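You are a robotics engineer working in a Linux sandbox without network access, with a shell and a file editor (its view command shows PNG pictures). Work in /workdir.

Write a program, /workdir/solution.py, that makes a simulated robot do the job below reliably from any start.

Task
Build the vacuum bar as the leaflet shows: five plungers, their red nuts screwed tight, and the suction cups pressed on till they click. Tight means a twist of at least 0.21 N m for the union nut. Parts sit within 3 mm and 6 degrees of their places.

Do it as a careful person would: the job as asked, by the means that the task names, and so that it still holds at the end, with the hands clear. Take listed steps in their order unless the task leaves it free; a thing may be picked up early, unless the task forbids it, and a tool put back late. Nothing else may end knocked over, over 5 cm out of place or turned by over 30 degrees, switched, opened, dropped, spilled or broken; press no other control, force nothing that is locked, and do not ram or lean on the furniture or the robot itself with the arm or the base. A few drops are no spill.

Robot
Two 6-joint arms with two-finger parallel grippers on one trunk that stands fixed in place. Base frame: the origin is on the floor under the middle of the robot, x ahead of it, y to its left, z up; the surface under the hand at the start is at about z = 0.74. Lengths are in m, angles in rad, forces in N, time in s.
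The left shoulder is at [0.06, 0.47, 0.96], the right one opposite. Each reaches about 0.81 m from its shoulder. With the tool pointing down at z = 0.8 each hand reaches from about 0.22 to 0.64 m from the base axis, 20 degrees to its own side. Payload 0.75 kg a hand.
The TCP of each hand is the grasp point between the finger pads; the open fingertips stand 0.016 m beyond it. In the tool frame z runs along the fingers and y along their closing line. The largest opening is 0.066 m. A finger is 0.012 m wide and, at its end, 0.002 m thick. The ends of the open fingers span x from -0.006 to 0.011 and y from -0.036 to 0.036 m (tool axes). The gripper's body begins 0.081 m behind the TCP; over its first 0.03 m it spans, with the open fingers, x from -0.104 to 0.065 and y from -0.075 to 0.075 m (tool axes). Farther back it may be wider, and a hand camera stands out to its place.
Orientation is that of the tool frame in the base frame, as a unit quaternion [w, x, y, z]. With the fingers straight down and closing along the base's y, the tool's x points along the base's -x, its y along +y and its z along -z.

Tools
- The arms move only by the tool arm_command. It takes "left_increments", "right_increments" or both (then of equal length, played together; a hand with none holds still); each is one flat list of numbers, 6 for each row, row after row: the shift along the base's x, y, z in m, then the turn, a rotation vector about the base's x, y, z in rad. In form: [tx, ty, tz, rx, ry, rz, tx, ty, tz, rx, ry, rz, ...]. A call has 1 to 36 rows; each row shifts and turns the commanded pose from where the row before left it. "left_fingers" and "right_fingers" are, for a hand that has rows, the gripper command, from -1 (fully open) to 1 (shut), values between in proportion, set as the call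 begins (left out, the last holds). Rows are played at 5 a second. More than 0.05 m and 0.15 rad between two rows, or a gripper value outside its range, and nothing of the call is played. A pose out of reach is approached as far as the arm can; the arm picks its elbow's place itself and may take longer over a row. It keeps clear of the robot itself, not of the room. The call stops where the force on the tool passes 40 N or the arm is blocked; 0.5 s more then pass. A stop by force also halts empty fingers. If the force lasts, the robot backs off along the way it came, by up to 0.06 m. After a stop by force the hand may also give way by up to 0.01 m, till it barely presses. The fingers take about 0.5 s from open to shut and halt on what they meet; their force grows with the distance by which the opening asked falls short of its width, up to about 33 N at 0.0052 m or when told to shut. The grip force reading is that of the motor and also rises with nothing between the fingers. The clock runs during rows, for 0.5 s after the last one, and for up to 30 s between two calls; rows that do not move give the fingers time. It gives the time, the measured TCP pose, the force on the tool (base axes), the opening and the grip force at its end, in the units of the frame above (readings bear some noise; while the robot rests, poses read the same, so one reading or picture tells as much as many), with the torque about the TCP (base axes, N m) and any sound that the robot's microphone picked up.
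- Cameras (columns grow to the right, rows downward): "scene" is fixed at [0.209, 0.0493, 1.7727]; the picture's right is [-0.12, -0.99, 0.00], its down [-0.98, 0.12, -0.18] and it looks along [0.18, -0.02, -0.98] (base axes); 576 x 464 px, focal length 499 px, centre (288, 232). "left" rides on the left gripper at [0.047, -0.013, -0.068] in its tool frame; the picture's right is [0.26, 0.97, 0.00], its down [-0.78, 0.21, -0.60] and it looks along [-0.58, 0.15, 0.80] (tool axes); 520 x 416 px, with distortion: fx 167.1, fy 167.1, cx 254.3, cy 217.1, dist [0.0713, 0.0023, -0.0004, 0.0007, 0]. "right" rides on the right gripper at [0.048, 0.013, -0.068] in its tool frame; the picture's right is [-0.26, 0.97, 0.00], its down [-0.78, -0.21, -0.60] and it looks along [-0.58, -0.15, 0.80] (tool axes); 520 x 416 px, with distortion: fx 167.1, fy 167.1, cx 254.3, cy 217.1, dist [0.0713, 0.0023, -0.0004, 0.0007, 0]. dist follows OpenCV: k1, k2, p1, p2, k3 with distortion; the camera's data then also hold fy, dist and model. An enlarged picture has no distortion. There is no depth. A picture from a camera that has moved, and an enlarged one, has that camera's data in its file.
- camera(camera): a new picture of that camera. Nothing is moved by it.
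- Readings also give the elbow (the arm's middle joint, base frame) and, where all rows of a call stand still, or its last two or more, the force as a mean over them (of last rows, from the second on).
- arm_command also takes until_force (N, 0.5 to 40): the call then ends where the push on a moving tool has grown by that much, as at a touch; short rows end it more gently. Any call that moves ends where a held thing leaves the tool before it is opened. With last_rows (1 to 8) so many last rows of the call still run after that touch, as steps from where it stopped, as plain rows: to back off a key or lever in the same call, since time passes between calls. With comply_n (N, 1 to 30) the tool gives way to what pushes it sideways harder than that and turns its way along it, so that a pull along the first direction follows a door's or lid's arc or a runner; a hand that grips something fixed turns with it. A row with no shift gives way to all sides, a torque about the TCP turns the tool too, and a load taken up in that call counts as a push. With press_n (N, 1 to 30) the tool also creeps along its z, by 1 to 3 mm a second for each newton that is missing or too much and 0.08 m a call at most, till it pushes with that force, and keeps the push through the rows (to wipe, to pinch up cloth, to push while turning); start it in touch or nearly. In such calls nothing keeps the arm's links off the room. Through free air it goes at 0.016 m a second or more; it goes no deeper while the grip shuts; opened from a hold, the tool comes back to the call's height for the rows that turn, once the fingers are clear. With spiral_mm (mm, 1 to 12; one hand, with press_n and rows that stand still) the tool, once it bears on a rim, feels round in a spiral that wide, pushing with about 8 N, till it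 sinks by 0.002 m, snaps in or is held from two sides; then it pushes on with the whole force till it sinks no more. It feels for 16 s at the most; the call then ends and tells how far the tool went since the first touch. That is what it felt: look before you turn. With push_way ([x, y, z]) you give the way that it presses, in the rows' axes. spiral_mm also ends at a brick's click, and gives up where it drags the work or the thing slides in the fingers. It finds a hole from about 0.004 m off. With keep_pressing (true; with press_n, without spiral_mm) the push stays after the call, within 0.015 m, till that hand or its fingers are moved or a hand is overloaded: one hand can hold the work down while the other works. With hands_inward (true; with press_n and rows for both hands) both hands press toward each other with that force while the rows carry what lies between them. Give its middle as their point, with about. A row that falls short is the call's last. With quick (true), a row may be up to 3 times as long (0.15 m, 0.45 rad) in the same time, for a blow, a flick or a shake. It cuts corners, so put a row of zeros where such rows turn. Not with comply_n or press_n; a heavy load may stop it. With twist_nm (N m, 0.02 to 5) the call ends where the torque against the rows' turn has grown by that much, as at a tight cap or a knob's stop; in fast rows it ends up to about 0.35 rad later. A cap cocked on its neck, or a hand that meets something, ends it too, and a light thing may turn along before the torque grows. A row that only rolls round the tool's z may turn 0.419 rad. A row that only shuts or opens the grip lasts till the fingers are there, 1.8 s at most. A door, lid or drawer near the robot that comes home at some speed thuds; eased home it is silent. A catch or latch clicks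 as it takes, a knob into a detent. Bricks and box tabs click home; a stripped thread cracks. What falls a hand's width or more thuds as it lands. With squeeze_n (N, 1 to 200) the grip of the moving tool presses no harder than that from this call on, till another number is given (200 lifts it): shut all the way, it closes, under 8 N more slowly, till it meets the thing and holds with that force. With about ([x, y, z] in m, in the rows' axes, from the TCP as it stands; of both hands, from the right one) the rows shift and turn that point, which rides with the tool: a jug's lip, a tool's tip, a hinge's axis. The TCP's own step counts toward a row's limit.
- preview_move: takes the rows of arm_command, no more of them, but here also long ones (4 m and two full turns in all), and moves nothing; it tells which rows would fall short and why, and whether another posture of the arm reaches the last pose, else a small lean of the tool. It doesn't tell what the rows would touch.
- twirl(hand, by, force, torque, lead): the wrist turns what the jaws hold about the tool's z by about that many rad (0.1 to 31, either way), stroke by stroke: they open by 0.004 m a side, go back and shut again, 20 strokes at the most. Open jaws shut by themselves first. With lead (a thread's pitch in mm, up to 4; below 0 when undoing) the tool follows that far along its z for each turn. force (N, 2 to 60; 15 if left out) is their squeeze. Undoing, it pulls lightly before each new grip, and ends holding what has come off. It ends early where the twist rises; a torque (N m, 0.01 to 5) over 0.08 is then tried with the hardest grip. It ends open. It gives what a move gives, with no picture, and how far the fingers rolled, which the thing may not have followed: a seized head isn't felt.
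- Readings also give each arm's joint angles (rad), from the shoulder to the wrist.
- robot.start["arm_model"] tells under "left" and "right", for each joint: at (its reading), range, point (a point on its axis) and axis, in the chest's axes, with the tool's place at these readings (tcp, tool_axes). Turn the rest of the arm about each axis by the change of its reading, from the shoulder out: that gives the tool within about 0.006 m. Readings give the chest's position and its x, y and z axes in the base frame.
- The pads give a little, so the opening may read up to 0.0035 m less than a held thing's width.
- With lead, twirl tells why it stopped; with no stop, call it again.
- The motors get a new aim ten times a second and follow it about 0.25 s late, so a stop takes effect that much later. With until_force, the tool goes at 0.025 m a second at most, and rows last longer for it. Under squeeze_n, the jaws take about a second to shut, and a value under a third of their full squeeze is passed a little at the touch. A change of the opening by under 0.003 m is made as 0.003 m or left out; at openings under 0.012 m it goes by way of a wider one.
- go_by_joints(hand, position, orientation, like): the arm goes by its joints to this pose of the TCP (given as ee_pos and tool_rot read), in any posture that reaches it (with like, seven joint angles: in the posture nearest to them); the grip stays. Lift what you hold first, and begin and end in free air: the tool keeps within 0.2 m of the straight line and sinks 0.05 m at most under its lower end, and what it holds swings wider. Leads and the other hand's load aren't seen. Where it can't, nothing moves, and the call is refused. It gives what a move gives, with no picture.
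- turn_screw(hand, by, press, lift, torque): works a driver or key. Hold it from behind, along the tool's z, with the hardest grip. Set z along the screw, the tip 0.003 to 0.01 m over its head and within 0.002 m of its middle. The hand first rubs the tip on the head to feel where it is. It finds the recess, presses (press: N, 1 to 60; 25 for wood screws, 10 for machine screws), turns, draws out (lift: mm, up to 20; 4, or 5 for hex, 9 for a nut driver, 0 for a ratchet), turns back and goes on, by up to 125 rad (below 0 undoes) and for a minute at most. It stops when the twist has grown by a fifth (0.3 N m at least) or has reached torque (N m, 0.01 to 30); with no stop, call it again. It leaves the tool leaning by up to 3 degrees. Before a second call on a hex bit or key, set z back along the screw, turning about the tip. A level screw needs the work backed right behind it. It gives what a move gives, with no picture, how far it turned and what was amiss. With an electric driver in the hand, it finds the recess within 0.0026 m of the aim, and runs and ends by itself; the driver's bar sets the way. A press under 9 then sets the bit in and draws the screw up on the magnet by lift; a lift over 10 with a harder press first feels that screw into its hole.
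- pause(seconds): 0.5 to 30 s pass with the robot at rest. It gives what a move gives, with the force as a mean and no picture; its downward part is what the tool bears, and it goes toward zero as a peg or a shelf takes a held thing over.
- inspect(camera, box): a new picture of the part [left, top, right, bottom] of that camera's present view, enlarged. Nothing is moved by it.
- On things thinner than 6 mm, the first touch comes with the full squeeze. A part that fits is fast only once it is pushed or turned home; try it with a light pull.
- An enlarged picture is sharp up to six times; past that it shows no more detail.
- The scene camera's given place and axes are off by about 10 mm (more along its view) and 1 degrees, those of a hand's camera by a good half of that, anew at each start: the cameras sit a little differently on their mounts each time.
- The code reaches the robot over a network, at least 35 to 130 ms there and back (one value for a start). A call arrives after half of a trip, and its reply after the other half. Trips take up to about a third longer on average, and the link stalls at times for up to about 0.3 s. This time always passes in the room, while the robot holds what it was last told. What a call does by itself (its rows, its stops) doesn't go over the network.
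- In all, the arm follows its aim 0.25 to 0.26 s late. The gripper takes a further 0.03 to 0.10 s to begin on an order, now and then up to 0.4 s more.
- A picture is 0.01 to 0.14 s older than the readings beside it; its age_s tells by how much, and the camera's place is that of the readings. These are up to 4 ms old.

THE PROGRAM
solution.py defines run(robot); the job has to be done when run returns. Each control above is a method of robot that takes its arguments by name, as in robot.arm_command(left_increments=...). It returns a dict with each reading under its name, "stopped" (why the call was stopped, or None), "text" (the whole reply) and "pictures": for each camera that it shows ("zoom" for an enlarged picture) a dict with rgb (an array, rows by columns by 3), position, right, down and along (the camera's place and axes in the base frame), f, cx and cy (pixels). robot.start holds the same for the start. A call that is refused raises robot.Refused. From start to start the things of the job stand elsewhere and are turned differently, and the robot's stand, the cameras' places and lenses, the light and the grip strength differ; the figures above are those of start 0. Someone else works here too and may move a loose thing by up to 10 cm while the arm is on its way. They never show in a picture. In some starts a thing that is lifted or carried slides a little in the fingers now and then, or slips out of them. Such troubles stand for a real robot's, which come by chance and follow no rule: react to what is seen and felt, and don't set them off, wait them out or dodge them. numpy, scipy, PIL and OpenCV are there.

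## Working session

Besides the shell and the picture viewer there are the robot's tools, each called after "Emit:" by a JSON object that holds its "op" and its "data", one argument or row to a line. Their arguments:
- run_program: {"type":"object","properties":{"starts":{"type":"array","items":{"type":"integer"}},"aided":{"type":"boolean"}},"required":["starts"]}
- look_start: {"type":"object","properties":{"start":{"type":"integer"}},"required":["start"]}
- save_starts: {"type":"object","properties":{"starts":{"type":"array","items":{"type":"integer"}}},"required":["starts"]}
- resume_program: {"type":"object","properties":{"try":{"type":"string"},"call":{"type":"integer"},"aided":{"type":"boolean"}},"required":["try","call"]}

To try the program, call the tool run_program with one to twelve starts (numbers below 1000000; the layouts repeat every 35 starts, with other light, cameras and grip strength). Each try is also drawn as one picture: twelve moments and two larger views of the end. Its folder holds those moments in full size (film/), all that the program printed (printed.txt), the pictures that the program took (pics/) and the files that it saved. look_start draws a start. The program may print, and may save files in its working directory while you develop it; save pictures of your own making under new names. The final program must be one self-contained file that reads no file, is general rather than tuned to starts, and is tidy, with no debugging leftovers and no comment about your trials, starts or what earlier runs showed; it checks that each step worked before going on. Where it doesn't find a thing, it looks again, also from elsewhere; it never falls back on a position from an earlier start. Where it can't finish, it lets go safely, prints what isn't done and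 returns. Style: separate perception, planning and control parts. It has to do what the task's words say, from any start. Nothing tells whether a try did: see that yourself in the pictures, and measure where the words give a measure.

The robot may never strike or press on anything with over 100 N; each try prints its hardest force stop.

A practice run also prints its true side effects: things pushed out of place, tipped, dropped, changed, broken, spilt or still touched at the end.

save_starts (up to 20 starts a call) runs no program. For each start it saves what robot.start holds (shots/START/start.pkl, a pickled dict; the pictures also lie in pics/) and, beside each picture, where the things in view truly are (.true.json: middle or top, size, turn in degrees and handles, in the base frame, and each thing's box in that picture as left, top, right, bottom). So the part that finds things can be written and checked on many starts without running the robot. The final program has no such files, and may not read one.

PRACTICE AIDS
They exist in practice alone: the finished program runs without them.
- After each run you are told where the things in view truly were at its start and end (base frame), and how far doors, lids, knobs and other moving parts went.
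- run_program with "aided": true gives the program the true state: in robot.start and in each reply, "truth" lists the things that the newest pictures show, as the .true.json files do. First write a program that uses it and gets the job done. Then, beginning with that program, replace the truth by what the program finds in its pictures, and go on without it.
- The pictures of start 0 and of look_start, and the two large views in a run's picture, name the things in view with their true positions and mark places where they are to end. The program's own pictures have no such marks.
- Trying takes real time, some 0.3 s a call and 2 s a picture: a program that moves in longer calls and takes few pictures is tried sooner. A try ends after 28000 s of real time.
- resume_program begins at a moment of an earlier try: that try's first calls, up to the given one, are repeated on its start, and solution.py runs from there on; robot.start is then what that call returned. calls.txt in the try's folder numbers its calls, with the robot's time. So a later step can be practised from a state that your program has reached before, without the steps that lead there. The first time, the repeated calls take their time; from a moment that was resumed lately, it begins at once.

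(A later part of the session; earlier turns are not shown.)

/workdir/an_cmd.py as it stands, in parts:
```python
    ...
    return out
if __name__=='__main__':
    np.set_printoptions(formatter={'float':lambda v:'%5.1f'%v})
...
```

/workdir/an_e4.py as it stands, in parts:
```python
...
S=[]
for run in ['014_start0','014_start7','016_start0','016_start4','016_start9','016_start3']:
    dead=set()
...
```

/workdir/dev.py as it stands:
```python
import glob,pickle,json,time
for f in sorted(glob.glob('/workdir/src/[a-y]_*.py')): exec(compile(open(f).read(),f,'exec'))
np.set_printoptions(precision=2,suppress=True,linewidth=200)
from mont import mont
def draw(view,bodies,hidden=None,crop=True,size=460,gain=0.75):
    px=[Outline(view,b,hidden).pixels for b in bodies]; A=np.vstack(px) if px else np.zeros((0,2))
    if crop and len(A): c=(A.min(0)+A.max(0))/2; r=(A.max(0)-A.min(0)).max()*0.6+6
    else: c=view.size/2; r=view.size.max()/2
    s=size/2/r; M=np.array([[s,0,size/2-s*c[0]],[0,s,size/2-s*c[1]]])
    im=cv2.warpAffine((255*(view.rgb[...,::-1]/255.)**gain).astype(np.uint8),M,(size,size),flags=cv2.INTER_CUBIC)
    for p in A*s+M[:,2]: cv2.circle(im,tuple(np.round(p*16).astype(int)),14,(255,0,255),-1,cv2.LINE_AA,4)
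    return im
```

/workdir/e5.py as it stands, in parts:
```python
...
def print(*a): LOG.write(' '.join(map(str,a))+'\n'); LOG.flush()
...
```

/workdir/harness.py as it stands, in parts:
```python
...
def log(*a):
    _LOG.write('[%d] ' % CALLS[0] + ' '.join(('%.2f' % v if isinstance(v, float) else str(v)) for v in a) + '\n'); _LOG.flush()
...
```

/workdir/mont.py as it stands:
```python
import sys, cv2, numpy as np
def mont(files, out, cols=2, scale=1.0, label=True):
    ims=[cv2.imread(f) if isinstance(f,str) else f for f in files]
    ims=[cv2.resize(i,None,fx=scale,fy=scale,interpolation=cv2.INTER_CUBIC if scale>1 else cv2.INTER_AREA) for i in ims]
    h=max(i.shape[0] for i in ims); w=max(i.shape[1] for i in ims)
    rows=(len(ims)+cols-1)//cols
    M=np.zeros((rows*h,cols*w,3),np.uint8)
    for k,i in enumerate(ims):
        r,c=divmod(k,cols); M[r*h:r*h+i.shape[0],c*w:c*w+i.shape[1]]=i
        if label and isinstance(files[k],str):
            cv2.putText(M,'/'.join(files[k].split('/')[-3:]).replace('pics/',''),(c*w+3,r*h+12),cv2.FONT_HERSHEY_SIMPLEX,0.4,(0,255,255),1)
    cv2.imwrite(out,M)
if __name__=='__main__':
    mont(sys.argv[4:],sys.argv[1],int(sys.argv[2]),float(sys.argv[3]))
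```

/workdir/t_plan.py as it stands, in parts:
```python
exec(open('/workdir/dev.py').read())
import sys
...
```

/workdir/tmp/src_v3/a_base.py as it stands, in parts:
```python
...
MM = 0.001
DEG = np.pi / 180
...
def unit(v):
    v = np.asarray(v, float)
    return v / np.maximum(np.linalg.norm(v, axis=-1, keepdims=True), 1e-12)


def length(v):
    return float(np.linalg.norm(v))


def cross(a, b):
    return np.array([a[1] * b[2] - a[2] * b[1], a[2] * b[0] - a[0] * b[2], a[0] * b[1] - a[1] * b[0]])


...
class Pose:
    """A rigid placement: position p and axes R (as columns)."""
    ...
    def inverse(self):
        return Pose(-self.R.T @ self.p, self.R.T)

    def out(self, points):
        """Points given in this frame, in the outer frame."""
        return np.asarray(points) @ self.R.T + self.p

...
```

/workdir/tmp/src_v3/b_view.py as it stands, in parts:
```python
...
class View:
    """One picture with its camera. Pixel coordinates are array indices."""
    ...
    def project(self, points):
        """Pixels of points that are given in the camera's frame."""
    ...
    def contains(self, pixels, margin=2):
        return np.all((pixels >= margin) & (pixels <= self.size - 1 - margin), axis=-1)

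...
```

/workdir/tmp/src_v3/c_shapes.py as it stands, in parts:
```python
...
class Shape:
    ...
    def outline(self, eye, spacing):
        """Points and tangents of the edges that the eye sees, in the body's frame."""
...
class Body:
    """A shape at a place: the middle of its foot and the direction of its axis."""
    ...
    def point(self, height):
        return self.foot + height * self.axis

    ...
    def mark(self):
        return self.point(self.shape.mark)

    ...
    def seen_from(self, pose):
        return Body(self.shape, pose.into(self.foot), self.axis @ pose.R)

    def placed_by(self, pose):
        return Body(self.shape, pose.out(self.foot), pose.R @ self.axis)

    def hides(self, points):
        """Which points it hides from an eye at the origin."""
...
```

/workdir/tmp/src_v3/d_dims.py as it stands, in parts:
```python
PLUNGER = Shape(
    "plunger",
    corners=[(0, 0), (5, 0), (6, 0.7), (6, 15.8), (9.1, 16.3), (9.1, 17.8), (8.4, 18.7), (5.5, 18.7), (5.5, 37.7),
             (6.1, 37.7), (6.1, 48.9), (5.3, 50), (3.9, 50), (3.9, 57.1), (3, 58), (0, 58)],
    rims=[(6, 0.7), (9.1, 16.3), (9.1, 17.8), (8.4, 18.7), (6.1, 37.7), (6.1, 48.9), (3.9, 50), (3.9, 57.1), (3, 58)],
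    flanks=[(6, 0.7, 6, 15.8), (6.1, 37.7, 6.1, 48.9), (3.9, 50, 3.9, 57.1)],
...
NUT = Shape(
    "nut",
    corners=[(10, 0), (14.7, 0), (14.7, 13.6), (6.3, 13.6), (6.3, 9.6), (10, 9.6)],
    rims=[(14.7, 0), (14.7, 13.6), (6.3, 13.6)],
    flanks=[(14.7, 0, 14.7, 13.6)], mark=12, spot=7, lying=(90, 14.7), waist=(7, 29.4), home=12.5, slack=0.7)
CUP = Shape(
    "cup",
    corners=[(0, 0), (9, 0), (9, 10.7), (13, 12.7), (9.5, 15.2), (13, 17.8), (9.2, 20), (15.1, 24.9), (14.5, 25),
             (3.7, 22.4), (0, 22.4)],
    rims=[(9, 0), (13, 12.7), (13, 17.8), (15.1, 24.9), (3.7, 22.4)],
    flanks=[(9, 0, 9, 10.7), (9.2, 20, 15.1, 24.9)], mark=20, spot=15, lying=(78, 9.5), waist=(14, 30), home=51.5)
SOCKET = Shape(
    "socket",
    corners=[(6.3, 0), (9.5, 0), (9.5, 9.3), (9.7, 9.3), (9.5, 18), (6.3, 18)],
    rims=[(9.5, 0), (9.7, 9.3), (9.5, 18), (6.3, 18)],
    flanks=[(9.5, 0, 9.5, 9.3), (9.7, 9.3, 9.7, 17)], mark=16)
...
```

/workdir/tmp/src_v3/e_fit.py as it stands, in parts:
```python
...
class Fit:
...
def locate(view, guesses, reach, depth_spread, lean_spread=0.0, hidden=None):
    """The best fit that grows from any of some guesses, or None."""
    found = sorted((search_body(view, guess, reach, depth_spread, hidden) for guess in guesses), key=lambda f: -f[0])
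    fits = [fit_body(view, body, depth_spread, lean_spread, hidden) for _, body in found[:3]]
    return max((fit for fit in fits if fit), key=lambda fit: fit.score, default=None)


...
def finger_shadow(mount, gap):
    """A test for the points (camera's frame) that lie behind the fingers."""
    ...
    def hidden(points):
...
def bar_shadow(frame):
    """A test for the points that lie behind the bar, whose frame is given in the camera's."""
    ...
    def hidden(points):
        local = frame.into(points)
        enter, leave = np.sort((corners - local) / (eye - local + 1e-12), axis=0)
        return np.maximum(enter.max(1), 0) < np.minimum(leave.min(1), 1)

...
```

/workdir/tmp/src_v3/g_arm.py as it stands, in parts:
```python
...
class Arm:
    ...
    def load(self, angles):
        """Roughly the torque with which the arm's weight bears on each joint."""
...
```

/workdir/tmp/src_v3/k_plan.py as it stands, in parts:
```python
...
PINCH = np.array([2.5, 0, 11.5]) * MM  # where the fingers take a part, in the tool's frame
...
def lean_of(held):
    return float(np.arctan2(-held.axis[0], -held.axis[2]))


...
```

```bash
cd /workdir && cat > t5.py <<'EOF'
exec(open('/workdir/dev.py').read())
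import copy, sys
SH={s.name:s for s in (PLUNGER,NUT,CUP,SOCKET)}
def body(b): return Body(SH[b[0]],b[1],b[2])
def stacked(name,layers,mark):
    s=copy.copy(layers[0][0]); s.name=name; s.mark=mark*MM
    s.rims=np.vstack([l.rims+[0,z] for l,z in layers]); s.flanks=np.vstack([l.flanks+[0,z,0,z] for l,z in layers])
    s.radius=max(l.radius for l,z in layers); s.height=max(l.height+z for l,z in layers); s.slack=max(l.slack for l,z in layers)
    s.solid=np.zeros((int(s.height/s.CELL)+25,int(s.radius/s.CELL)+21),bool)
    for l,z in layers:
        k=int(round(z/s.CELL)); s.solid[k:k+l.solid.shape[0],:l.solid.shape[1]]|=l.solid
    return s
def setup(d):
    p=dict(d['pic']); p['rgb']=cv2.imread(d['file'])[...,::-1]
    return View(p),Pose(*d['cam']),Pose(*d['mount'])
def screen(d,cam,mount,number):
    sight=unit(body(d['stacks'][number][0]).seen_from(cam).mark)
    others=[body(b).seen_from(cam) for b in d['loose']+[b for k,s in enumerate(d['stacks']) if k!=number for b in s]]
    others=[b for b in others if length(cross(sight,b.mark))<0.06]+([body(d['held']).seen_from(mount)] if d['held'] else [])
    tests=[finger_shadow(mount,d['gap']),bar_shadow(cam.inverse()@Pose(*d['bar']))]+[b.hides for b in others]
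    return lambda pts: np.any([t(pts) for t in tests],0)
def recs(): return [dict(d,run=r[4:]) for r in ('016_start4','016_start9','016_start3','016_start0') for d in pickle.load(open(f'tmp/rec_{r}.pkl','rb'))]
if __name__=='__main__':
    MOUNTED=stacked('mounted',[(SOCKET,0),(PLUNGER,PLUNGER.home)],30)
    CLAMPED=stacked('clamped',[(SOCKET,0),(PLUNGER,PLUNGER.home),(NUT,NUT.home)],30)
    ims=[]
    for d in recs():
        if d['kind']!='sight' or d['number'] is None or d['thing'][0]!='plunger' or not d['held']: continue
        view,cam,mount=setup(d); st=d['stacks'][d['number']]; hid=screen(d,cam,mount,d['number'])
        shape=MOUNTED if len(st)==2 else CLAMPED
        g=Body(shape,st[0][1]).seen_from(cam)
        f=locate(view,[g],6*MM,2*MM,0,hid)
        g0=body(d['thing']).seen_from(cam); nut=[body(b).seen_from(cam) for b in st if b[0]!='plunger']
        f0=locate(view,[g0],6*MM,2*MM,0,lambda p: hid(p)|np.any([b.hides(p) for b in nut],0))
        fm=lambda f,g: '%.2f/%.2f %s'%(f.score,f.share,(cam.R@(f.body.foot-g.foot)*1e3).round(1)) if f else 'none'
        print(d['run'],d['call'],d['held'][0],d['result'],fm(f0,g0),' | ',fm(f,g))
        if f and (not d['result'] or f.score<0.45):
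            im=draw(view,[f.body],hid,size=300)[::-1,::-1].copy(); cv2.putText(im,'%s %d %.2f'%(d['run'],d['call'],f.score),(2,12),0,.45,(0,255,255)); ims.append(im)
    mont(ims[:16],'tmp/m.png',4,1.0,False)
EOF
./py t5.py
```

```text
start4 214 nut True 0.60/0.69 [ 0.9 -0.3 -1.7]  |  0.55/0.91 [ 0.8 -0.3 -1.4]
start4 216 nut True 0.58/0.60 [ 0.8  0.  -1.4]  |  0.52/0.83 [ 0.6  0.2 -0.7]
start4 218 nut True 0.64/0.45 [ 0.3 -0.5 -1.1]  |  0.57/0.74 [ 0.2 -0.4 -0.7]
start4 220 nut True 0.66/0.46 [ 0.7 -0.  -1. ]  |  0.62/0.72 [ 0.6 -0.  -0.9]
start4 319 nut True 0.19/0.97 [-2.   5.6  1.8]  |  0.18/1.00 [-1.3  5.8  1.4]
start4 321 nut True 0.64/0.53 [ 0.4  0.4 -1.1]  |  0.45/0.79 [ 0.5  0.4 -1.4]
start4 323 nut True 0.63/0.50 [-0.1  0.4 -0.7]  |  0.46/0.70 [-0.1  0.4 -0.6]
start4 325 nut True 0.67/0.52 [ 0.9  0.2 -1.1]  |  0.46/0.79 [ 0.8  0.3 -1.1]
start4 327 nut True 0.66/0.37 [ 0.6  0.5 -1.1]  |  0.50/0.69 [-1.1 -0.5  1.9]
start4 329 nut True 0.69/0.45 [ 0.8  0.5 -1. ]  |  0.49/0.70 [ 0.7  0.5 -0.9]
start4 390 nut False 0.41/0.49 [ 4.  -0.7  1.5]  |  0.26/0.60 [ 3.7 -0.6  3.7]
start4 393 nut False 0.31/0.65 [ 3.1 -0.3  2.7]  |  0.27/0.74 [ 3.9 -0.2  3.3]
start4 417 nut False 0.40/0.71 [ 4.1 -0.7  2.7]  |  0.27/0.79 [ 4.  -0.6  4.3]
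start4 420 nut True 0.27/0.95 [ 3.  -0.4 -0.9]  |  0.30/0.93 [ 4.  -0.8  4.5]
start4 422 nut True 0.66/0.57 [ 1.3 -0.  -1.8]  |  0.42/0.80 [ 1.   0.1 -0.4]
start4 424 nut True 0.62/0.44 [-0.1 -0.3 -0.4]  |  0.42/0.61 [-0.3 -0.2  0.5]
start4 426 nut True 0.63/0.38 [ 0.1 -0.5 -1.4]  |  0.44/0.67 [-1.1  0.6  2.9]
start4 428 nut True 0.48/0.43 [-0.9  0.1 -0. ]  |  0.42/0.60 [ 0.  -0.1 -1. ]
start4 430 nut True 0.76/0.38 [ 0.4 -0.3 -1.2]  |  0.49/0.66 [-0.4  0.3  0.3]
start4 487 nut True 0.61/0.79 [ 0.8  0.3 -1.2]  |  0.51/1.00 [ 0.2 -0.  -0.3]
start4 489 nut True 0.64/0.84 [ 1.   0.5 -0.4]  |  0.52/0.95 [ 0.9  0.4 -0.3]
start4 491 nut True 0.63/0.87 [ 0.2 -0.1 -0.4]  |  0.52/0.97 [ 0.2 -0.1 -0.3]
start4 493 nut True 0.65/0.75 [ 0.5  0.5 -0.5]  |  0.52/0.89 [ 0.3  0.4 -0.1]
start4 495 nut True 0.64/0.71 [ 0.8  0.4 -0.2]  |  0.50/0.86 [0.6 0.3 0.2]
start4 497 nut True 0.66/0.58 [ 0.2 -0.1 -0.2]  |  0.51/0.77 [ 0.1 -0.1 -0.2]
start4 558 nut True 0.66/0.91 [-0.4 -1.9  0.1]  |  0.59/0.95 [-0.4 -1.6  0.4]
start4 560 nut True 0.65/0.90 [-0.1 -0.8  0.1]  |  0.58/1.00 [-0.2 -0.4  0.5]
start4 562 nut True 0.67/0.73 [-0.3 -0.7 -0.7]  |  0.58/0.95 [-0.5 -0.3 -0.3]
start4 564 nut True 0.68/0.58 [ 0.  -0.6  0.5]  |  0.52/0.78 [-0.1 -0.3  0.6]
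start4 664 cup True 0.68/0.48 [ 0.   0.4 -1.7]  |  0.60/1.00 [-0.7 -0.1 -0.3]
start4 666 cup True 0.65/0.43 [ 1.   0.8 -0.7]  |  0.62/0.96 [0.3 0.4 0.2]
start4 668 cup True 0.74/0.19 [ 0.7 -0.3 -0.9]  |  0.58/0.75 [ 0.  -0.9 -0.1]
start4 671 cup True 0.67/0.48 [ 0.3  0.7 -1. ]  |  0.65/1.00 [-0.5  0.   0.3]
start4 673 cup True 0.65/0.45 [ 0.8  0.7 -0.9]  |  0.62/0.97 [0.  0.  0.3]
start4 675 cup True 0.66/0.48 [ 0.9  0.6 -1.5]  |  0.62/1.00 [-0.  -0.2 -0. ]
start4 677 cup True 0.71/0.25 [ 1.1 -0.3 -0.7]  |  0.61/0.80 [ 0.2 -1.1  0.7]
start4 680 cup True 0.65/0.42 [0.2 0.6 0. ]  |  0.63/0.94 [-0.5  0.   1. ]
start4 682 cup True 0.74/0.27 [-0.2  0.1 -1.7]  |  0.64/0.81 [-1.1 -0.6 -0.4]
start4 705 cup True 0.59/0.45 [ 0.1  0.1 -2.8]  |  0.53/1.00 [-1.1 -0.9 -1.1]
start4 707 cup True 0.53/0.50 [ 0.8  1.9 -0.5]  |  0.57/1.00 [-0.1  0.9  0.6]
start4 709 cup False 0.43/0.51 [ 0.9 -0.4  0. ]  |  0.56/0.95 [ 0.4 -1.1  0.6]
start4 728 cup True 0.62/0.49 [ 0.1 -1.  -1.8]  |  0.72/1.00 [ 0.1 -0.7 -1.2]
start4 730 cup True 0.67/0.29 [ 0.8 -1.1 -0.9]  |  0.73/0.81 [ 0.8 -1.  -0.7]
start4 732 cup False 0.43/0.33 [ 0.1  3.1 -3.5]  |  0.73/0.67 [ 0.3 -0.1 -0.1]
start4 751 cup True 0.62/0.49 [ 1.1 -0.2 -0.3]  |  0.70/1.00 [ 0.9 -0.1 -0.1]
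start4 753 cup False 0.28/0.47 [-1.9  1.2 -3.2]  |  0.70/0.90 [ 0.9 -0.5 -0.6]
start4 772 cup True 0.66/0.48 [ 1.5 -1.  -1. ]  |  0.73/1.00 [ 1.3 -0.8 -0.6]
start4 774 cup True 0.63/0.40 [ 0.7 -1.  -1.7]  |  0.71/0.93 [ 0.4 -0.7 -0.9]
start4 776 cup True 0.71/0.16 [ 0.3 -0.4 -1. ]  |  0.73/0.68 [ 0.1 -0.3 -0.5]
start4 801 cup True 0.63/0.49 [ 1.7 -3.1 -0.9]  |  0.66/1.00 [ 1.6 -3.1 -0.7]
start4 803 cup True 0.64/0.41 [ 0.3 -1.1 -1.9]  |  0.68/1.00 [ 0.2 -1.1 -1.8]
start4 805 cup True 0.68/0.26 [ 1.3 -0.7 -1.5]  |  0.70/0.85 [ 1.  -0.5 -1. ]
start4 826 cup True 0.61/0.49 [ 0.6 -2.2 -0.6]  |  0.58/1.00 [-0.1 -1.6  1.1]
start4 828 cup True 0.61/0.42 [ 0.5 -0.4 -1. ]  |  0.60/0.96 [-0.3  0.2 -1.1]
start4 830 cup True 0.73/0.23 [-0.5 -0.4 -1.2]  |  0.67/0.78 [-1.3  0.2 -1.4]
start4 850 cup True 0.62/0.50 [ 3.6  1.4 -0.4]  |  0.56/1.00 [2.5 0.8 1.8]
start4 852 cup True 0.66/0.32 [ 0.5 -0.  -0.7]  |  0.60/0.89 [-0.3 -0.8 -0.6]
start4 854 cup True 0.71/0.23 [ 0.8  0.8 -0.2]  |  0.65/0.78 [ 0.   0.1 -0.1]
start9 253 nut True 0.58/0.52 [ 1.6  0.5 -3.6]  |  0.51/0.91 [ 1.   0.3 -2.7]
start9 255 nut False 0.36/0.90 [-0.5 -0.   0.1]  |  0.52/0.92 [ 1.3  0.8 -1.8]
start9 274 nut True 0.58/0.60 [ 2.2  0.7 -3.3]  |  0.52/0.91 [ 1.6  0.4 -2.6]
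start9 276 nut False 0.38/0.89 [ 1.1 -0.2  0. ]  |  0.50/1.00 [ 2.6  0.7 -1.4]
start9 295 nut True 0.61/0.73 [ 3.1  0.7 -2.9]  |  0.53/0.91 [ 2.7  0.5 -2.2]
start9 297 nut True 0.55/0.66 [ 1.8  1.3 -2.9]  |  0.52/0.89 [ 1.1  0.9 -2. ]
start9 299 nut True 0.61/0.48 [ 2.2  1.3 -1.7]  |  0.49/0.77 [ 1.4  0.9 -0.7]
start9 301 nut True 0.57/0.33 [ 1.9  1.2 -2.4]  |  0.51/0.66 [ 1.5  1.  -2. ]
start3 324 nut True 0.61/0.90 [-0.7  2.1  0.4]  |  0.51/1.00 [-0.5  2.3  0.1]
start3 326 nut True 0.59/0.60 [ 0.8  0.  -1. ]  |  0.47/0.87 [ 1.   0.1 -1.1]
start3 328 nut True 0.60/0.82 [ 0.   0.9 -0.8]  |  0.50/1.00 [ 0.1  1.  -0.9]
start3 330 nut True 0.57/0.81 [ 0.8 -0.3 -1.2]  |  0.48/1.00 [ 0.9 -0.2 -1.4]
start3 332 nut True 0.59/0.78 [ 0.6  0.3 -0.8]  |  0.49/1.00 [ 0.6  0.3 -0.9]
start3 335 nut True 0.59/0.69 [ 0.1  0.8 -1.1]  |  0.46/0.91 [ 0.2  0.9 -1.3]
start3 337 nut True 0.62/0.71 [ 1.3  0.2 -0.3]  |  0.48/0.87 [ 1.5  0.3 -0.5]
start3 340 nut True 0.57/0.85 [ 1.5 -0.3 -0.1]  |  0.47/0.98 [ 1.7 -0.2 -0.3]
start3 342 nut True 0.60/0.89 [-0.3  0.7 -0.2]  |  0.49/1.00 [-0.1  0.8 -0.3]
start3 344 nut True 0.60/0.85 [ 0.6  0.1 -0.1]  |  0.48/0.97 [ 0.8  0.2 -0.2]
start3 346 nut True 0.61/0.87 [0.3 0.8 0.6]  |  0.50/0.98 [0.4 0.9 0.5]
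start3 348 nut True 0.69/0.54 [-0.6  0.4 -0.4]  |  0.48/0.74 [-0.5  0.5 -0.5]
start0 173 nut True 0.66/0.81 [ 1.   1.4 -1.3]  |  0.53/1.00 [ 0.8  1.3 -1. ]
start0 175 nut True 0.72/0.55 [ 0.6  0.4 -1.3]  |  0.43/0.82 [-0.2 -0.7  0.8]
start0 177 nut True 0.73/0.46 [ 0.   0.4 -0.9]  |  0.43/0.75 [-1.  -0.8  1.7]
start0 179 nut True 0.70/0.54 [ 1.4 -0.3  0.1]  |  0.50/0.74 [ 1.3 -0.4  0.2]
```

View /workdir/tmp/m.png

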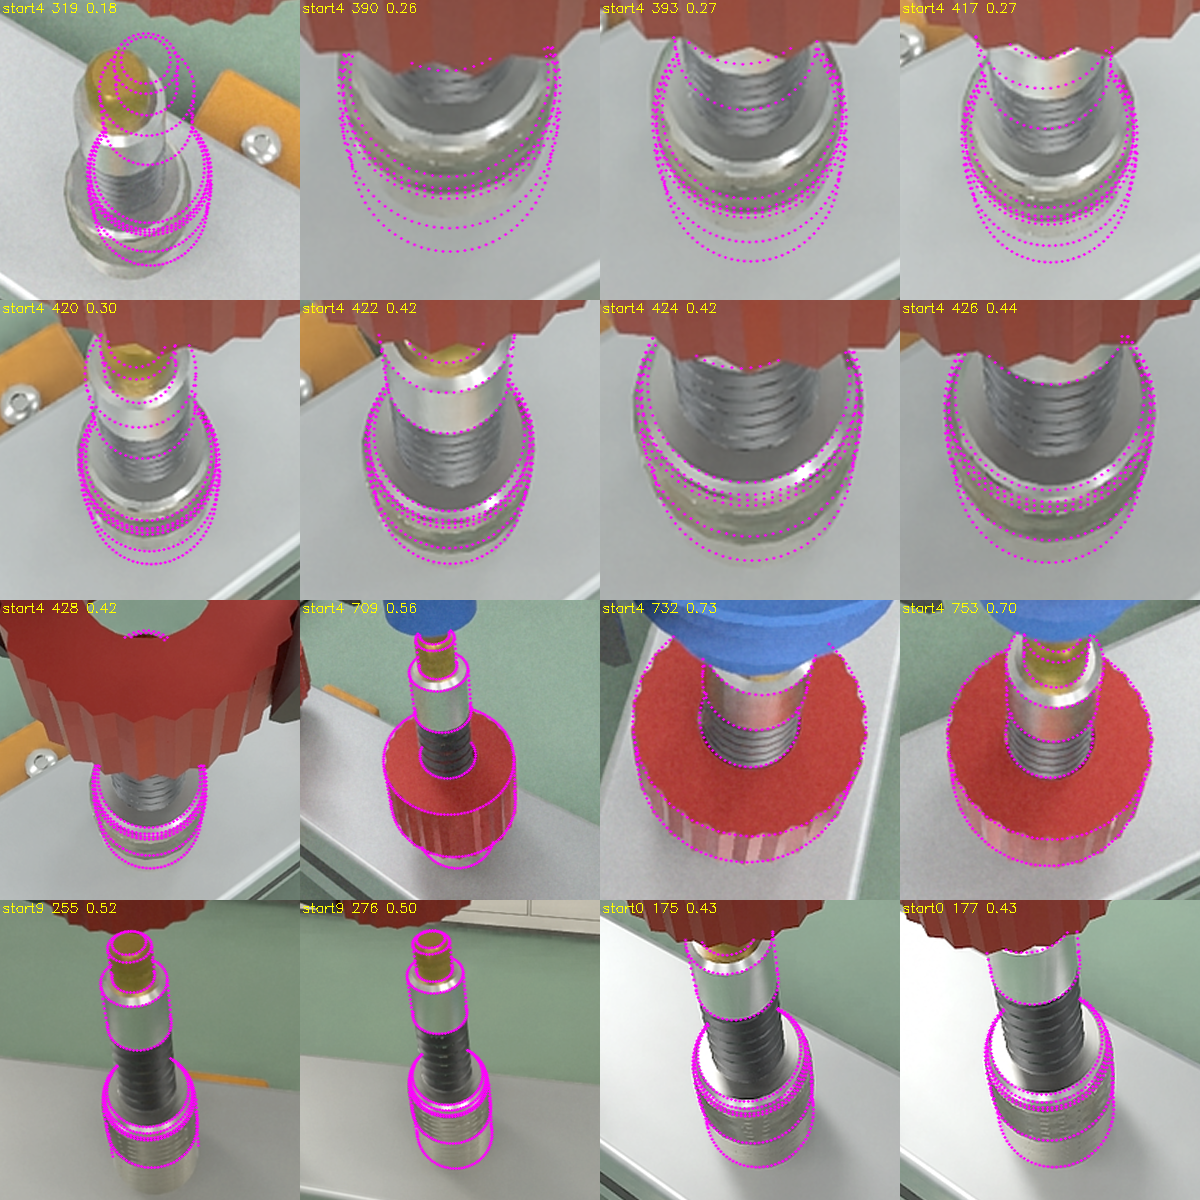

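```bash
cd /workdir && cat > t6.py <<'EOF'
exec(open('/workdir/t5.py').read().split("if __name__")[0])
MOUNTED=stacked('mounted',[(SOCKET,0),(PLUNGER,PLUNGER.home)],30)
CLAMPED=stacked('clamped',[(SOCKET,0),(PLUNGER,PLUNGER.home),(NUT,NUT.home)],30)
for d in recs():
    if d['kind']!='sight' or d['number'] is None or d['thing'][0]!='plunger': continue
    if d['result'] and d['call'] not in (319,420): continue
    view,cam,mount=setup(d); st=d['stacks'][d['number']]; hid=screen(d,cam,mount,d['number'])
    shape=MOUNTED if len(st)==2 else CLAMPED
    g=Body(shape,st[0][1]).seen_from(cam)
    f=locate(view,[g],14*MM,2*MM,0,hid)
    g0=body(d['thing']).seen_from(cam); nut=[body(b).seen_from(cam) for b in st if b[0]!='plunger']
    f0=locate(view,[g0],14*MM,2*MM,0,lambda p: hid(p)|np.any([b.hides(p) for b in nut],0))
    fm=lambda f,g: '%.2f/%.2f %s'%(f.score,f.share,(cam.R@(f.body.foot-g.foot)*1e3).round(1)) if f else 'none'
    print(d['run'],d['call'],d['held'] and d['held'][0],len(st),d['result'],fm(f0,g0),' | ',fm(f,g))
EOF
./py t6.py
cat > t7.py <<'EOF'
exec(open('/workdir/t5.py').read().split("if __name__")[0])
# oval cup: squash along the tool's y
_O=Outline
SQ=[np.eye(3)]
class Outline(_O):
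    def __init__(self, view, body, hidden=None):
        frame = body.frame; S=SQ[0]; Si=np.linalg.inv(S)
        self.pixel_size = length(body.mark) / view.f
        points, tangents = body.shape.outline(frame.R.T@Si@-frame.p, max(1.5 * self.pixel_size, 0.7 * MM))
        points = frame.p+points@(S@frame.R).T
        pixels = view.project(points)
        along = unit(view.project(points + 1e-4 * tangents @ (S@frame.R).T) - pixels)
        keep = view.contains(pixels) & (points[:, 2] > 0.01)
        if hidden is not None: keep &= ~hidden(points)
        self.share = keep.mean()
        self.points, self.pixels = points[keep], pixels[keep]
        self.normals = np.c_[along[:, 1], -along[:, 0]][keep]
ims=[]
for d in recs():
    if d['kind']!='sight_held' or d['held'][0]!='cup' or d['call'] not in (662,664,703,705,726,749,770,799,824,848): continue
    view,cam,mount=setup(d); hid=finger_shadow(mount,d['gap']); y=mount.R[1]; x=mount.R[0]; g=body(d['held']).seen_from(mount); out=[]
    for sy,sx in ((1,1),(.95,1),(.92,1),(.89,1),(.86,1),(.89,1.03),(.86,1.03)):
        SQ[0]=np.eye(3)+(sy-1)*np.outer(y,y)+(sx-1)*np.outer(x,x)
        f=locate(view,[g],3*MM,2*MM,3*DEG,hid); out.append((f.score,sy,sx,f))
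    _,sy,sx,f=max(out,key=lambda o:o[0]); h=f.body.placed_by(mount)
    print(d['call'],'gap %.1f'%(d['gap']*1e3),[round(o[0],2) for o in out],(h.point(.014)-PINCH)*1e3,np.array([lean_of(h),h.axis[1]])/DEG)
    SQ[0]=np.eye(3)+(sy-1)*np.outer(y,y)+(sx-1)*np.outer(x,x); ims.append(draw(view,[f.body],hid,size=300)[::-1,::-1].copy())
mont(ims[:8],'tmp/m.png',4,1.0,False)
EOF
./py t7.py
```

```text
start4 302 None 3 False 0.29/0.72 [ 4.8  6.1 -1.9]  |  0.33/0.83 [ 5.8  6.  -2.3]
start4 319 nut 2 True 0.56/0.97 [-3.5  8.8 -1.7]  |  0.49/0.92 [-3.5  8.9 -1.9]
start4 390 nut 2 False 0.41/0.49 [ 4.  -0.7  1.5]  |  0.42/0.50 [ 6.2 -1.9  5.9]
start4 393 nut 2 False 0.31/0.65 [ 3.1 -0.3  2.7]  |  0.42/0.64 [ 6.7 -1.4  3.9]
start4 417 nut 2 False 0.40/0.71 [ 4.1 -0.7  2.7]  |  0.40/0.73 [ 6.5 -1.9  3.7]
start4 420 nut 2 True 0.59/0.82 [ 7.4 -2.5 -1.3]  |  0.44/0.89 [ 6.  -1.5  3.6]
start4 691 None 4 False 0.33/0.40 [-4.3 -3.5 -6.8]  |  0.48/1.00 [ 0.2 -0.2 -0.9]
start4 709 cup 3 False 0.43/0.51 [ 0.9 -0.4  0. ]  |  0.56/0.95 [ 0.4 -1.1  0.6]
start4 732 cup 3 False 0.43/0.33 [ 0.1  3.1 -3.5]  |  0.73/0.67 [ 0.3 -0.1 -0.1]
start4 753 cup 3 False 0.28/0.47 [-1.9  1.2 -3.2]  |  0.70/0.90 [ 0.9 -0.5 -0.6]
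start4 814 None 4 False 0.24/0.63 [-5.6  4.1 -5.9]  |  0.50/1.00 [-0.2 -0.7 -1.4]
start4 837 None 4 False 0.48/0.24 [-2.7  2.9 -6.2]  |  0.45/1.00 [-0.1  1.  -0.2]
start4 862 None 4 False 0.43/0.25 [-3.  -2.2 -5.9]  |  0.48/1.00 [ 0.3 -0.7  0.2]
start9 255 nut 2 False 0.36/0.90 [-0.5 -0.   0.1]  |  0.52/0.92 [ 1.3  0.8 -1.8]
start9 276 nut 2 False 0.38/0.89 [ 1.1 -0.2  0. ]  |  0.50/1.00 [ 2.6  0.7 -1.4]
start9 306 None 3 False 0.44/0.46 [ 0.8  0.4 -1.8]  |  0.57/1.00 [1.7 0.6 2.4]
start9 309 None 3 False 0.43/0.46 [ 1.1  0.7 -1.3]  |  0.57/1.00 [1.1 2.4 2.9]
start9 413 None 3 False 0.38/0.75 [-11.4   0.4  -1.4]  |  0.63/0.99 [-12.2  -3.4  -1. ]
start9 415 None 3 False 0.42/0.78 [-11.3  -2.   -1.2]  |  0.54/0.93 [-11.5  -2.7  -1.8]
start9 419 None 3 False 0.45/0.77 [-11.4  -2.   -0.3]  |  0.44/0.93 [-12.   -2.2  -1.6]
start9 421 None 3 False 0.38/0.78 [-11.4  -1.7  -1.5]  |  0.47/1.00 [-11.4  -2.1  -1.3]
start9 425 None 3 False 0.42/0.77 [-11.8  -0.8  -0.8]  |  0.47/0.97 [-11.8  -1.   -0.8]
start9 427 None 3 False 0.38/0.79 [-11.4  -0.8  -0.8]  |  0.56/0.93 [-11.7  -2.1  -1. ]
start9 431 None 3 False 0.42/0.77 [-12.   -1.   -0.4]  |  0.55/0.91 [-12.2  -1.8  -1.3]
start9 433 None 3 False 0.42/0.77 [-11.6  -1.4  -0.5]  |  0.59/1.00 [-11.8  -2.5  -0.7]
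start9 437 None 3 False 0.41/0.76 [-11.3  -1.   -0.2]  |  0.38/0.97 [-12.1  -0.9  -0.4]
start9 439 None 3 False 0.42/0.79 [-11.7  -0.9  -0.4]  |  0.39/0.94 [-12.4  -0.4  -2.4]
start3 521 None 3 False 0.26/0.66 [-10.    4.8  -1.6]  |  0.30/1.00 [-6.3  4.2  7.7]
start3 523 None 3 False 0.21/0.69 [-11.3   4.2  -5.4]  |  0.32/0.92 [-11.3   3.9  -5. ]
start3 527 None 3 False 0.24/0.73 [-9.7  3.7 -0.9]  |  0.34/0.90 [-8.2  1.8 -3.4]
start3 529 None 3 False 0.21/0.69 [-10.1   2.7  -5.5]  |  0.34/0.92 [-10.4   2.2  -5.3]
start3 533 None 3 False 0.33/0.72 [-10.8   3.1   0.4]  |  0.35/0.89 [-9.9  0.9 -9.2]
start3 535 None 3 False 0.26/0.71 [-10.9   1.6  -4.3]  |  0.31/0.91 [-11.6   2.   -4. ]
start3 539 None 3 False 0.21/0.75 [-10.7  -0.5  -9. ]  |  0.33/0.98 [-9.3  4.   0.1]
start0 208 None 3 False 0.56/0.59 [ 1.5  9.  -0.7]  |  0.49/1.00 [0.8 8.6 3. ]
start0 210 None 3 False 0.53/0.63 [ 1.6  8.8 -0.4]  |  0.53/1.00 [1.1 8.6 3.3]
start0 214 None 3 False 0.54/0.58 [ 1.5  8.9 -0.3]  |  0.48/0.96 [0.9 8.7 3. ]
start0 216 None 3 False 0.53/0.62 [ 1.7  9.3 -0.3]  |  0.49/1.00 [1.1 9.  3.4]
start0 220 None 3 False 0.56/0.57 [1.8 9.  0.2]  |  0.49/0.95 [1.3 8.7 3.4]
start0 222 None 3 False 0.53/0.62 [ 1.8  8.9 -0.3]  |  0.49/1.00 [1.2 8.6 3.4]
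start0 226 None 3 False 0.56/0.58 [ 1.8  9.6 -0.3]  |  0.48/0.96 [1.2 9.3 3. ]
start0 228 None 3 False 0.52/0.62 [ 1.8  8.9 -0.5]  |  0.49/1.00 [1.2 8.6 3.2]
start0 232 None 3 False 0.56/0.57 [ 1.6  9.1 -0.2]  |  0.49/0.95 [1.  8.8 3. ]
start0 234 None 3 False 0.54/0.61 [ 1.8  9.1 -0.3]  |  0.47/1.00 [1.3 8.8 0.3]
start0 238 None 3 False 0.57/0.59 [2.  9.3 0.3]  |  0.50/1.00 [1.3 9.  3.7]
start0 240 None 3 False 0.54/0.62 [ 1.8  8.7 -0.7]  |  0.49/1.00 [1.1 8.4 3. ]
start0 244 None 3 False 0.53/0.58 [1.8 8.8 0.3]  |  0.48/0.96 [1.2 8.5 3.6]
start0 246 None 3 False 0.54/0.61 [ 2.2  9.6 -0.2]  |  0.49/1.00 [1.5 9.2 3.6]
start0 250 None 3 False 0.44/0.57 [1.3 8.8 0. ]  |  0.48/0.97 [1.4 9.2 3. ]
start0 252 None 3 False 0.51/0.61 [ 1.5  8.7 -0.1]  |  0.49/1.00 [1.  8.5 3.5]
start0 256 None 3 False 0.53/0.57 [ 1.7  9.1 -0.4]  |  0.49/0.95 [1.2 8.9 2.8]
start0 258 None 3 False 0.55/0.60 [ 1.9  9.7 -1.1]  |  0.48/1.00 [1.1 9.4 2.7]
662 gap 23.8 [0.47, 0.53, 0.67, 0.72, 0.58, 0.63, 0.48] [-2.78 -0.21  0.29] [14.4  -1.52]
664 gap 23.8 [0.48, 0.51, 0.64, 0.7, 0.55, 0.6, 0.46] [-2.77 -0.24  0.3 ] [14.31 -1.56]
703 gap 24.2 [0.47, 0.46, 0.67, 0.74, 0.61, 0.64, 0.53] [-0.96 -0.29  0.9 ] [29.56 -0.7 ]
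705 gap 24.2 [0.47, 0.53, 0.63, 0.7, 0.6, 0.62, 0.51] [-0.94 -0.31  0.92] [29.42 -0.68]
726 gap 23.8 [0.37, 0.46, 0.59, 0.65, 0.54, 0.57, 0.44] [-2.36 -0.39  0.3 ] [-5.01  1.17]
749 gap 23.8 [0.36, 0.42, 0.58, 0.65, 0.54, 0.53, 0.45] [-1.2  -0.36  0.5 ] [0.05 0.06]
770 gap 22.6 [0.34, 0.45, 0.51, 0.62, 0.47, 0.39, 0.38] [-2.96 -0.33 -3.48] [ 0.24 -0.08]
799 gap 24.2 [0.39, 0.53, 0.64, 0.75, 0.63, 0.68, 0.51] [-1.03  0.31  0.73] [19.89 -1.36]
824 gap 23.8 [0.41, 0.49, 0.61, 0.69, 0.54, 0.58, 0.45] [-0.55  0.23  0.75] [ 4.88 -0.45]
848 gap 23.8 [0.41, 0.47, 0.6, 0.68, 0.54, 0.57, 0.45] [ 0.02 -0.33  0.49] [ 5.1  -0.11]
```

View /workdir/tmp/m.png

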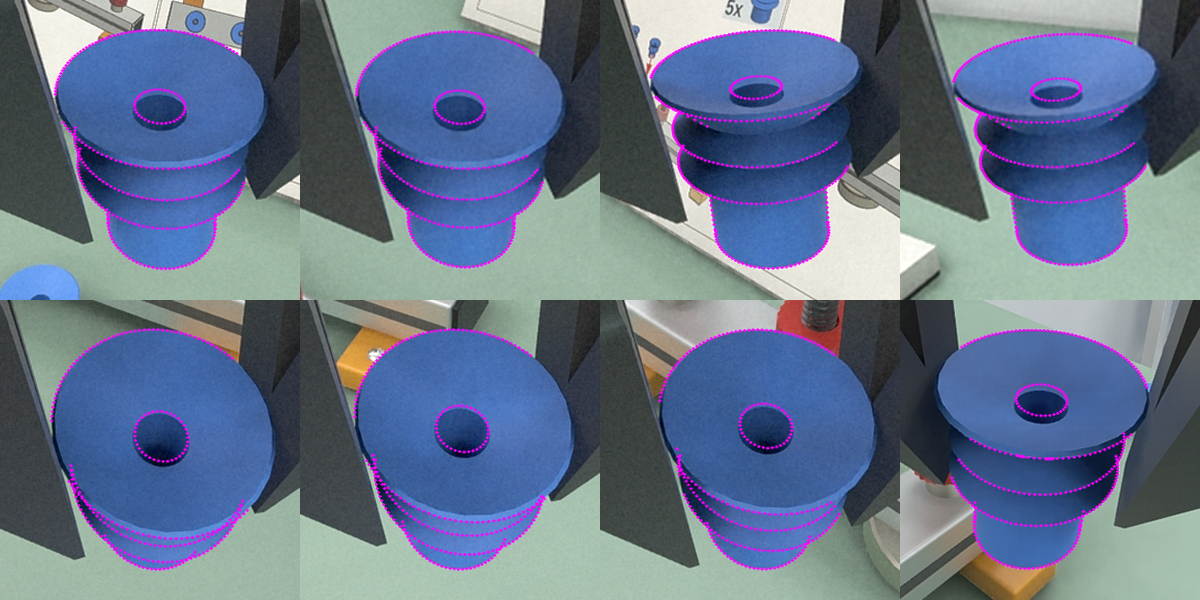

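```bash
cd /workdir && grep -h "seat_of\|tighten(" runs/016_start4/out.txt | sed 's/  */ /g' | cut -c1-110 | awk '{print $1,$2,$4,$5}' | sed 's/Fit//; s/,0.0125,0.0445//' | head -70 | column -c 200; cat > t8.py <<'EOF'
exec(open('/workdir/t5.py').read().split("if __name__")[0])
R=[]
for d in recs():
    if d['kind']!='sight' or d['number'] is None or d['thing'][0]!='plunger' or not d['held'] or d['held'][0]!='nut': continue
    view,cam,mount=setup(d); st=d['stacks'][d['number']]; hid=screen(d,cam,mount,d['number'])
    g0=body(d['thing']).seen_from(cam); nut=[body(b).seen_from(cam) for b in st if b[0]!='plunger']
    h=lambda p: hid(p)|np.any([b.hides(p) for b in nut],0)
    fs=[locate(view,[g0],10*MM,ds*MM,l*DEG,h) for ds,l in ((2,0),(2,1.5),(4,1.5))]
    fm=lambda f,g: '%.2f/%.2f %s %s'%(f.score,f.share,(cam.R@(f.body.mark-g.mark)*1e3).round(1),((cam.R@f.body.axis)[:2]/DEG).round(1)) if f else 'none'
    R.append([f.score for f in fs])
    if min(R[-1])<0.58: print(d['run'],d['call'],' | '.join(fm(f,g0) for f in fs))
print(np.mean(R,0))
EOF
./py t8.py
```

```text
start4 216 0.58/0.60 [ 0.8  0.  -1.4] [-0.  0.] | 0.57/0.60 [ 0.7  0.1 -1.3] [-0.1  0.1] | 0.53/0.70 [ 0.4  0.3 -0.4] [-0.3 -0.1]
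start4 218 0.64/0.45 [ 0.3 -0.5 -1.1] [-0.  0.] | 0.63/0.46 [ 0.2 -0.5 -1. ] [-0.1 -0.1] | 0.57/0.58 [-0.8  0.2  1.6] [-1.  -0.2]
start4 319 0.56/0.97 [-3.5  8.8 -1.7] [-0.  0.] | 0.56/0.97 [-3.5  8.8 -1.8] [-0. -0.] | 0.56/0.97 [-3.4  8.8 -2.2] [0. 0.]
start4 390 0.41/0.49 [ 4.  -0.7  1.5] [-0.  0.] | 0.47/0.49 [3.2 0.2 2.7] [-1.5  2. ] | 0.16/0.69 [-2.9  1.4 -2.2] [-0.3 -0.3]
start4 393 0.31/0.65 [ 3.1 -0.3  2.7] [0. 0.] | 0.33/0.64 [ 3.4 -0.3  2. ] [0.7 0.2] | 0.45/0.64 [ 2.5 -0.2  6.2] [-2.  -0.9]
start4 417 0.40/0.71 [ 4.1 -0.7  2.7] [-0.  0.] | 0.45/0.72 [ 3.5 -0.7  3.2] [-1.3 -0.1] | 0.45/0.71 [ 2.9 -0.3  6. ] [-1.6  0.1]
start4 420 0.59/0.82 [ 7.4 -2.5 -1.3] [-0.  0.] | 0.57/0.85 [ 7.1 -2.3 -0.4] [-0.1  0.3] | 0.60/0.82 [ 7.4 -2.5 -1.5] [-0.   0.2]
start4 428 0.48/0.43 [-0.9  0.1 -0. ] [-0. -0.] | 0.47/0.43 [-1.1  0.   0.3] [-0.4 -0.2] | 0.65/0.29 [ 0.5 -0.3 -2.1] [ 0.1 -0.2]
start4 564 0.68/0.58 [ 0.  -0.6  0.5] [0. 0.] | 0.70/0.58 [ 0.2 -0.8  0.4] [ 0.4 -0.4] | 0.52/0.50 [ 0.4 -1.4 -0.8] [-0.3  1.7]
start9 253 0.58/0.52 [ 1.6  0.5 -3.6] [ 0. -0.] | 0.59/0.50 [ 1.8  0.6 -3.8] [0.2 0.2] | 0.59/0.51 [ 2.1  0.7 -4.2] [0.4 0.4]
start9 255 0.36/0.90 [-0.5 -0.   0.1] [ 0. -0.] | 0.43/0.81 [ 0.9  0.6 -1.8] [1.7 0.3] | 0.61/0.60 [ 2.5  1.4 -3.5] [0.4 0.2]
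start9 274 0.58/0.60 [ 2.2  0.7 -3.3] [ 0. -0.] | 0.58/0.60 [ 2.3  0.8 -3.4] [ 0.2 -0. ] | 0.59/0.59 [ 2.5  0.9 -3.8] [0.3 0.1]
start9 276 0.38/0.89 [ 1.1 -0.2  0. ] [0. 0.] | 0.45/0.80 [ 2.2  0.4 -1.4] [1.7 1.3] | 0.60/0.74 [ 3.7  1.2 -2.5] [0.6 0.2]
start9 297 0.55/0.66 [ 1.8  1.3 -2.9] [-0.  0.] | 0.55/0.65 [ 2.   1.4 -3.1] [0.1 0.1] | 0.57/0.57 [ 2.9  1.8 -4.3] [0.6 0.3]
start9 301 0.57/0.33 [ 1.9  1.2 -2.4] [-0. -0.] | 0.57/0.33 [ 1.8  1.1 -2.2] [-0.2 -0.1] | 0.57/0.33 [ 2.   1.2 -2.4] [ 0. -0.]
start3 330 0.57/0.81 [ 0.8 -0.3 -1.2] [-0.  0.] | 0.58/0.81 [ 0.8 -0.3 -1.3] [0.1 0.1] | 0.58/0.81 [ 0.9 -0.3 -1.3] [0.1 0.1]
start3 340 0.57/0.85 [ 1.5 -0.3 -0.1] [-0.  0.] | 0.60/0.85 [ 1.6 -0.2 -0.2] [0.  0.4] | 0.60/0.86 [ 1.6 -0.2 -0.2] [0.  0.4]
[0.6  0.61 0.62]bash: column: command not found
```

```bash
cd /workdir && cat > t8.py <<'EOF'
exec(open('/workdir/t5.py').read().split("if __name__")[0])
import collections
CLAMPED=stacked('clamped',[(SOCKET,0),(PLUNGER,PLUNGER.home),(NUT,NUT.home)],30)
R=collections.defaultdict(list)
for d in recs():
    if d['kind']!='sight' or not d['result']: continue
    view,cam,mount=setup(d); g0=body(d['thing']).seen_from(cam); name=d['thing'][0]
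    if d['number'] is None:
        h=finger_shadow(mount,d['gap']); name='loose '+name
        if body(d['thing']).lying: continue
    else:
        st=d['stacks'][d['number']]; hid=screen(d,cam,mount,d['number'])
        nut=[body(b).seen_from(cam) for b in st if b[0]!=name]
        h=lambda p: hid(p)|np.any([b.hides(p) for b in nut],0)
        if d['held'] and d['held'][0]=='cup': g0=Body(CLAMPED,st[0][1]).seen_from(cam); h=hid; name='clamped'
    f=locate(view,[g0],4*MM,8*MM,0,h)
    if f and f.score>.45 and f.share>.45 and length(g0.mark)<0.16:
        I=f.information[:3,:3]; s=unit(g0.mark)
        R[name,d['run'],d['hand']].append((100*np.log(f.body.mark[2]/g0.mark[2]),100*np.sqrt(s@np.linalg.inv(I)@s)/length(g0.mark)))
for k in sorted(R):
    v=np.array(R[k]); print(k,len(v),'median %.1f%% spread %.1f formal %.2f'%(np.median(v[:,0]),1.48*np.median(np.abs(v[:,0]-np.median(v[:,0]))),np.median(v[:,1])))
EOF
./py t8.py;  grep -h "seat_of\|tighten(" runs/016_start4/out.txt | grep -v plunger | sed 's/.*-> (\([-0-9.e]*\),\([-0-9.e]*\)) */\1 /; s/.*tighten.*/|/' | tr '\n' ' '
```

```text
('clamped', 'start4', 'left') 6 median 1.0% spread 1.1 formal 0.28
('clamped', 'start4', 'right') 16 median -0.1% spread 0.5 formal 0.30
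('loose cup', 'start4', 'left') 2 median 1.0% spread 0.4 formal 0.14
('loose cup', 'start4', 'right') 6 median 1.3% spread 0.5 formal 0.14
('loose nut', 'start0', 'right') 1 median -1.7% spread 0.0 formal 0.30
('loose nut', 'start3', 'right') 1 median -1.4% spread 0.0 formal 0.30
('loose nut', 'start4', 'left') 4 median -1.1% spread 0.4 formal 0.31
('loose nut', 'start4', 'right') 2 median -0.0% spread 0.8 formal 0.32
('loose nut', 'start9', 'right') 3 median -0.1% spread 0.9 formal 0.30
('loose plunger', 'start0', 'left') 4 median 1.1% spread 0.6 formal 0.20
('loose plunger', 'start0', 'right') 1 median 1.5% spread 0.0 formal 0.19
('loose plunger', 'start3', 'left') 3 median 1.4% spread 1.4 formal 0.22
('loose plunger', 'start4', 'left') 3 median 0.7% spread 0.3 formal 0.19
('loose plunger', 'start4', 'right') 2 median 1.1% spread 0.4 formal 0.21
('loose plunger', 'start9', 'left') 4 median 1.3% spread 0.5 formal 0.21
('loose plunger', 'start9', 'right') 1 median 1.6% spread 0.0 formal 0.16
('plunger', 'start0', 'left') 2 median 1.0% spread 0.0 formal 0.33
('plunger', 'start0', 'right') 5 median 1.0% spread 0.4 formal 0.32
('plunger', 'start3', 'right') 29 median 0.2% spread 0.9 formal 0.32
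('plunger', 'start4', 'left') 24 median 1.6% spread 0.6 formal 0.33
('plunger', 'start4', 'right') 29 median 1.4% spread 0.8 formal 0.33
('plunger', 'start9', 'right') 14 median 2.9% spread 0.9 formal 0.34
('socket', 'start0', 'left') 14 median -0.8% spread 0.3 formal 0.35
('socket', 'start0', 'right') 5 median -1.6% spread 0.1 formal 0.37
('socket', 'start3', 'left') 10 median -1.0% spread 0.4 formal 0.37
('socket', 'start4', 'left') 20 median -0.7% spread 0.5 formal 0.36
('socket', 'start4', 'right') 11 median -0.9% spread 0.5 formal 0.39
('socket', 'start9', 'left') 13 median -0.7% spread 0.4 formal 0.37
('socket', 'start9', 'right') 4 median 1.2% spread 0.2 formal 0.33
0.01677 0.75/0.84 | 0.01655 0.73/0.85 0.01559 0.72/0.85 0.0153 0.75/0.85 0.01451 0.72/0.85 0.01419 0.72/0.84 0.01333 0.72/0.85 0.01269 0.71/0.85 0.0122 0.71/0.85 0.0295 0.45/0.83 0.01548 0.71/0.85 | 0.01736 0.72/0.84 0.01583 0.72/0.84 0.01453 0.71/0.84 0.01294 0.70/0.84 0.01098 0.74/0.85 0.0151 0.74/0.84 | 0.01819 0.72/0.80 0.01643 0.73/0.83 0.01525 0.73/0.83 0.01353 0.72/0.83 0.01157 0.71/0.83 0.01608 0.75/0.87 | 0.01595 0.73/0.85 0.0146 0.71/0.84 0.01318 0.69/0.84 0.01206 0.71/0.84 0.01157 0.75/0.85 0.01614 0.88/0.87 | 0.01666 0.77/0.87 0.01578 0.75/0.86 0.01524 0.75/0.86 0.01426 0.74/0.87 0.01373 0.75/0.86 0.01372 0.75/0.87 0.01313 0.76/0.86 0.01261 0.75/0.86 0.0118 0.75/0.87 0.01184 0.79/0.87 0.05195 0.69/1.00 0.06038 0.47/0.96 0.0514 0.46/1.00 0.05152 0.68/1.00 0.05328 0.65/0.98 
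```

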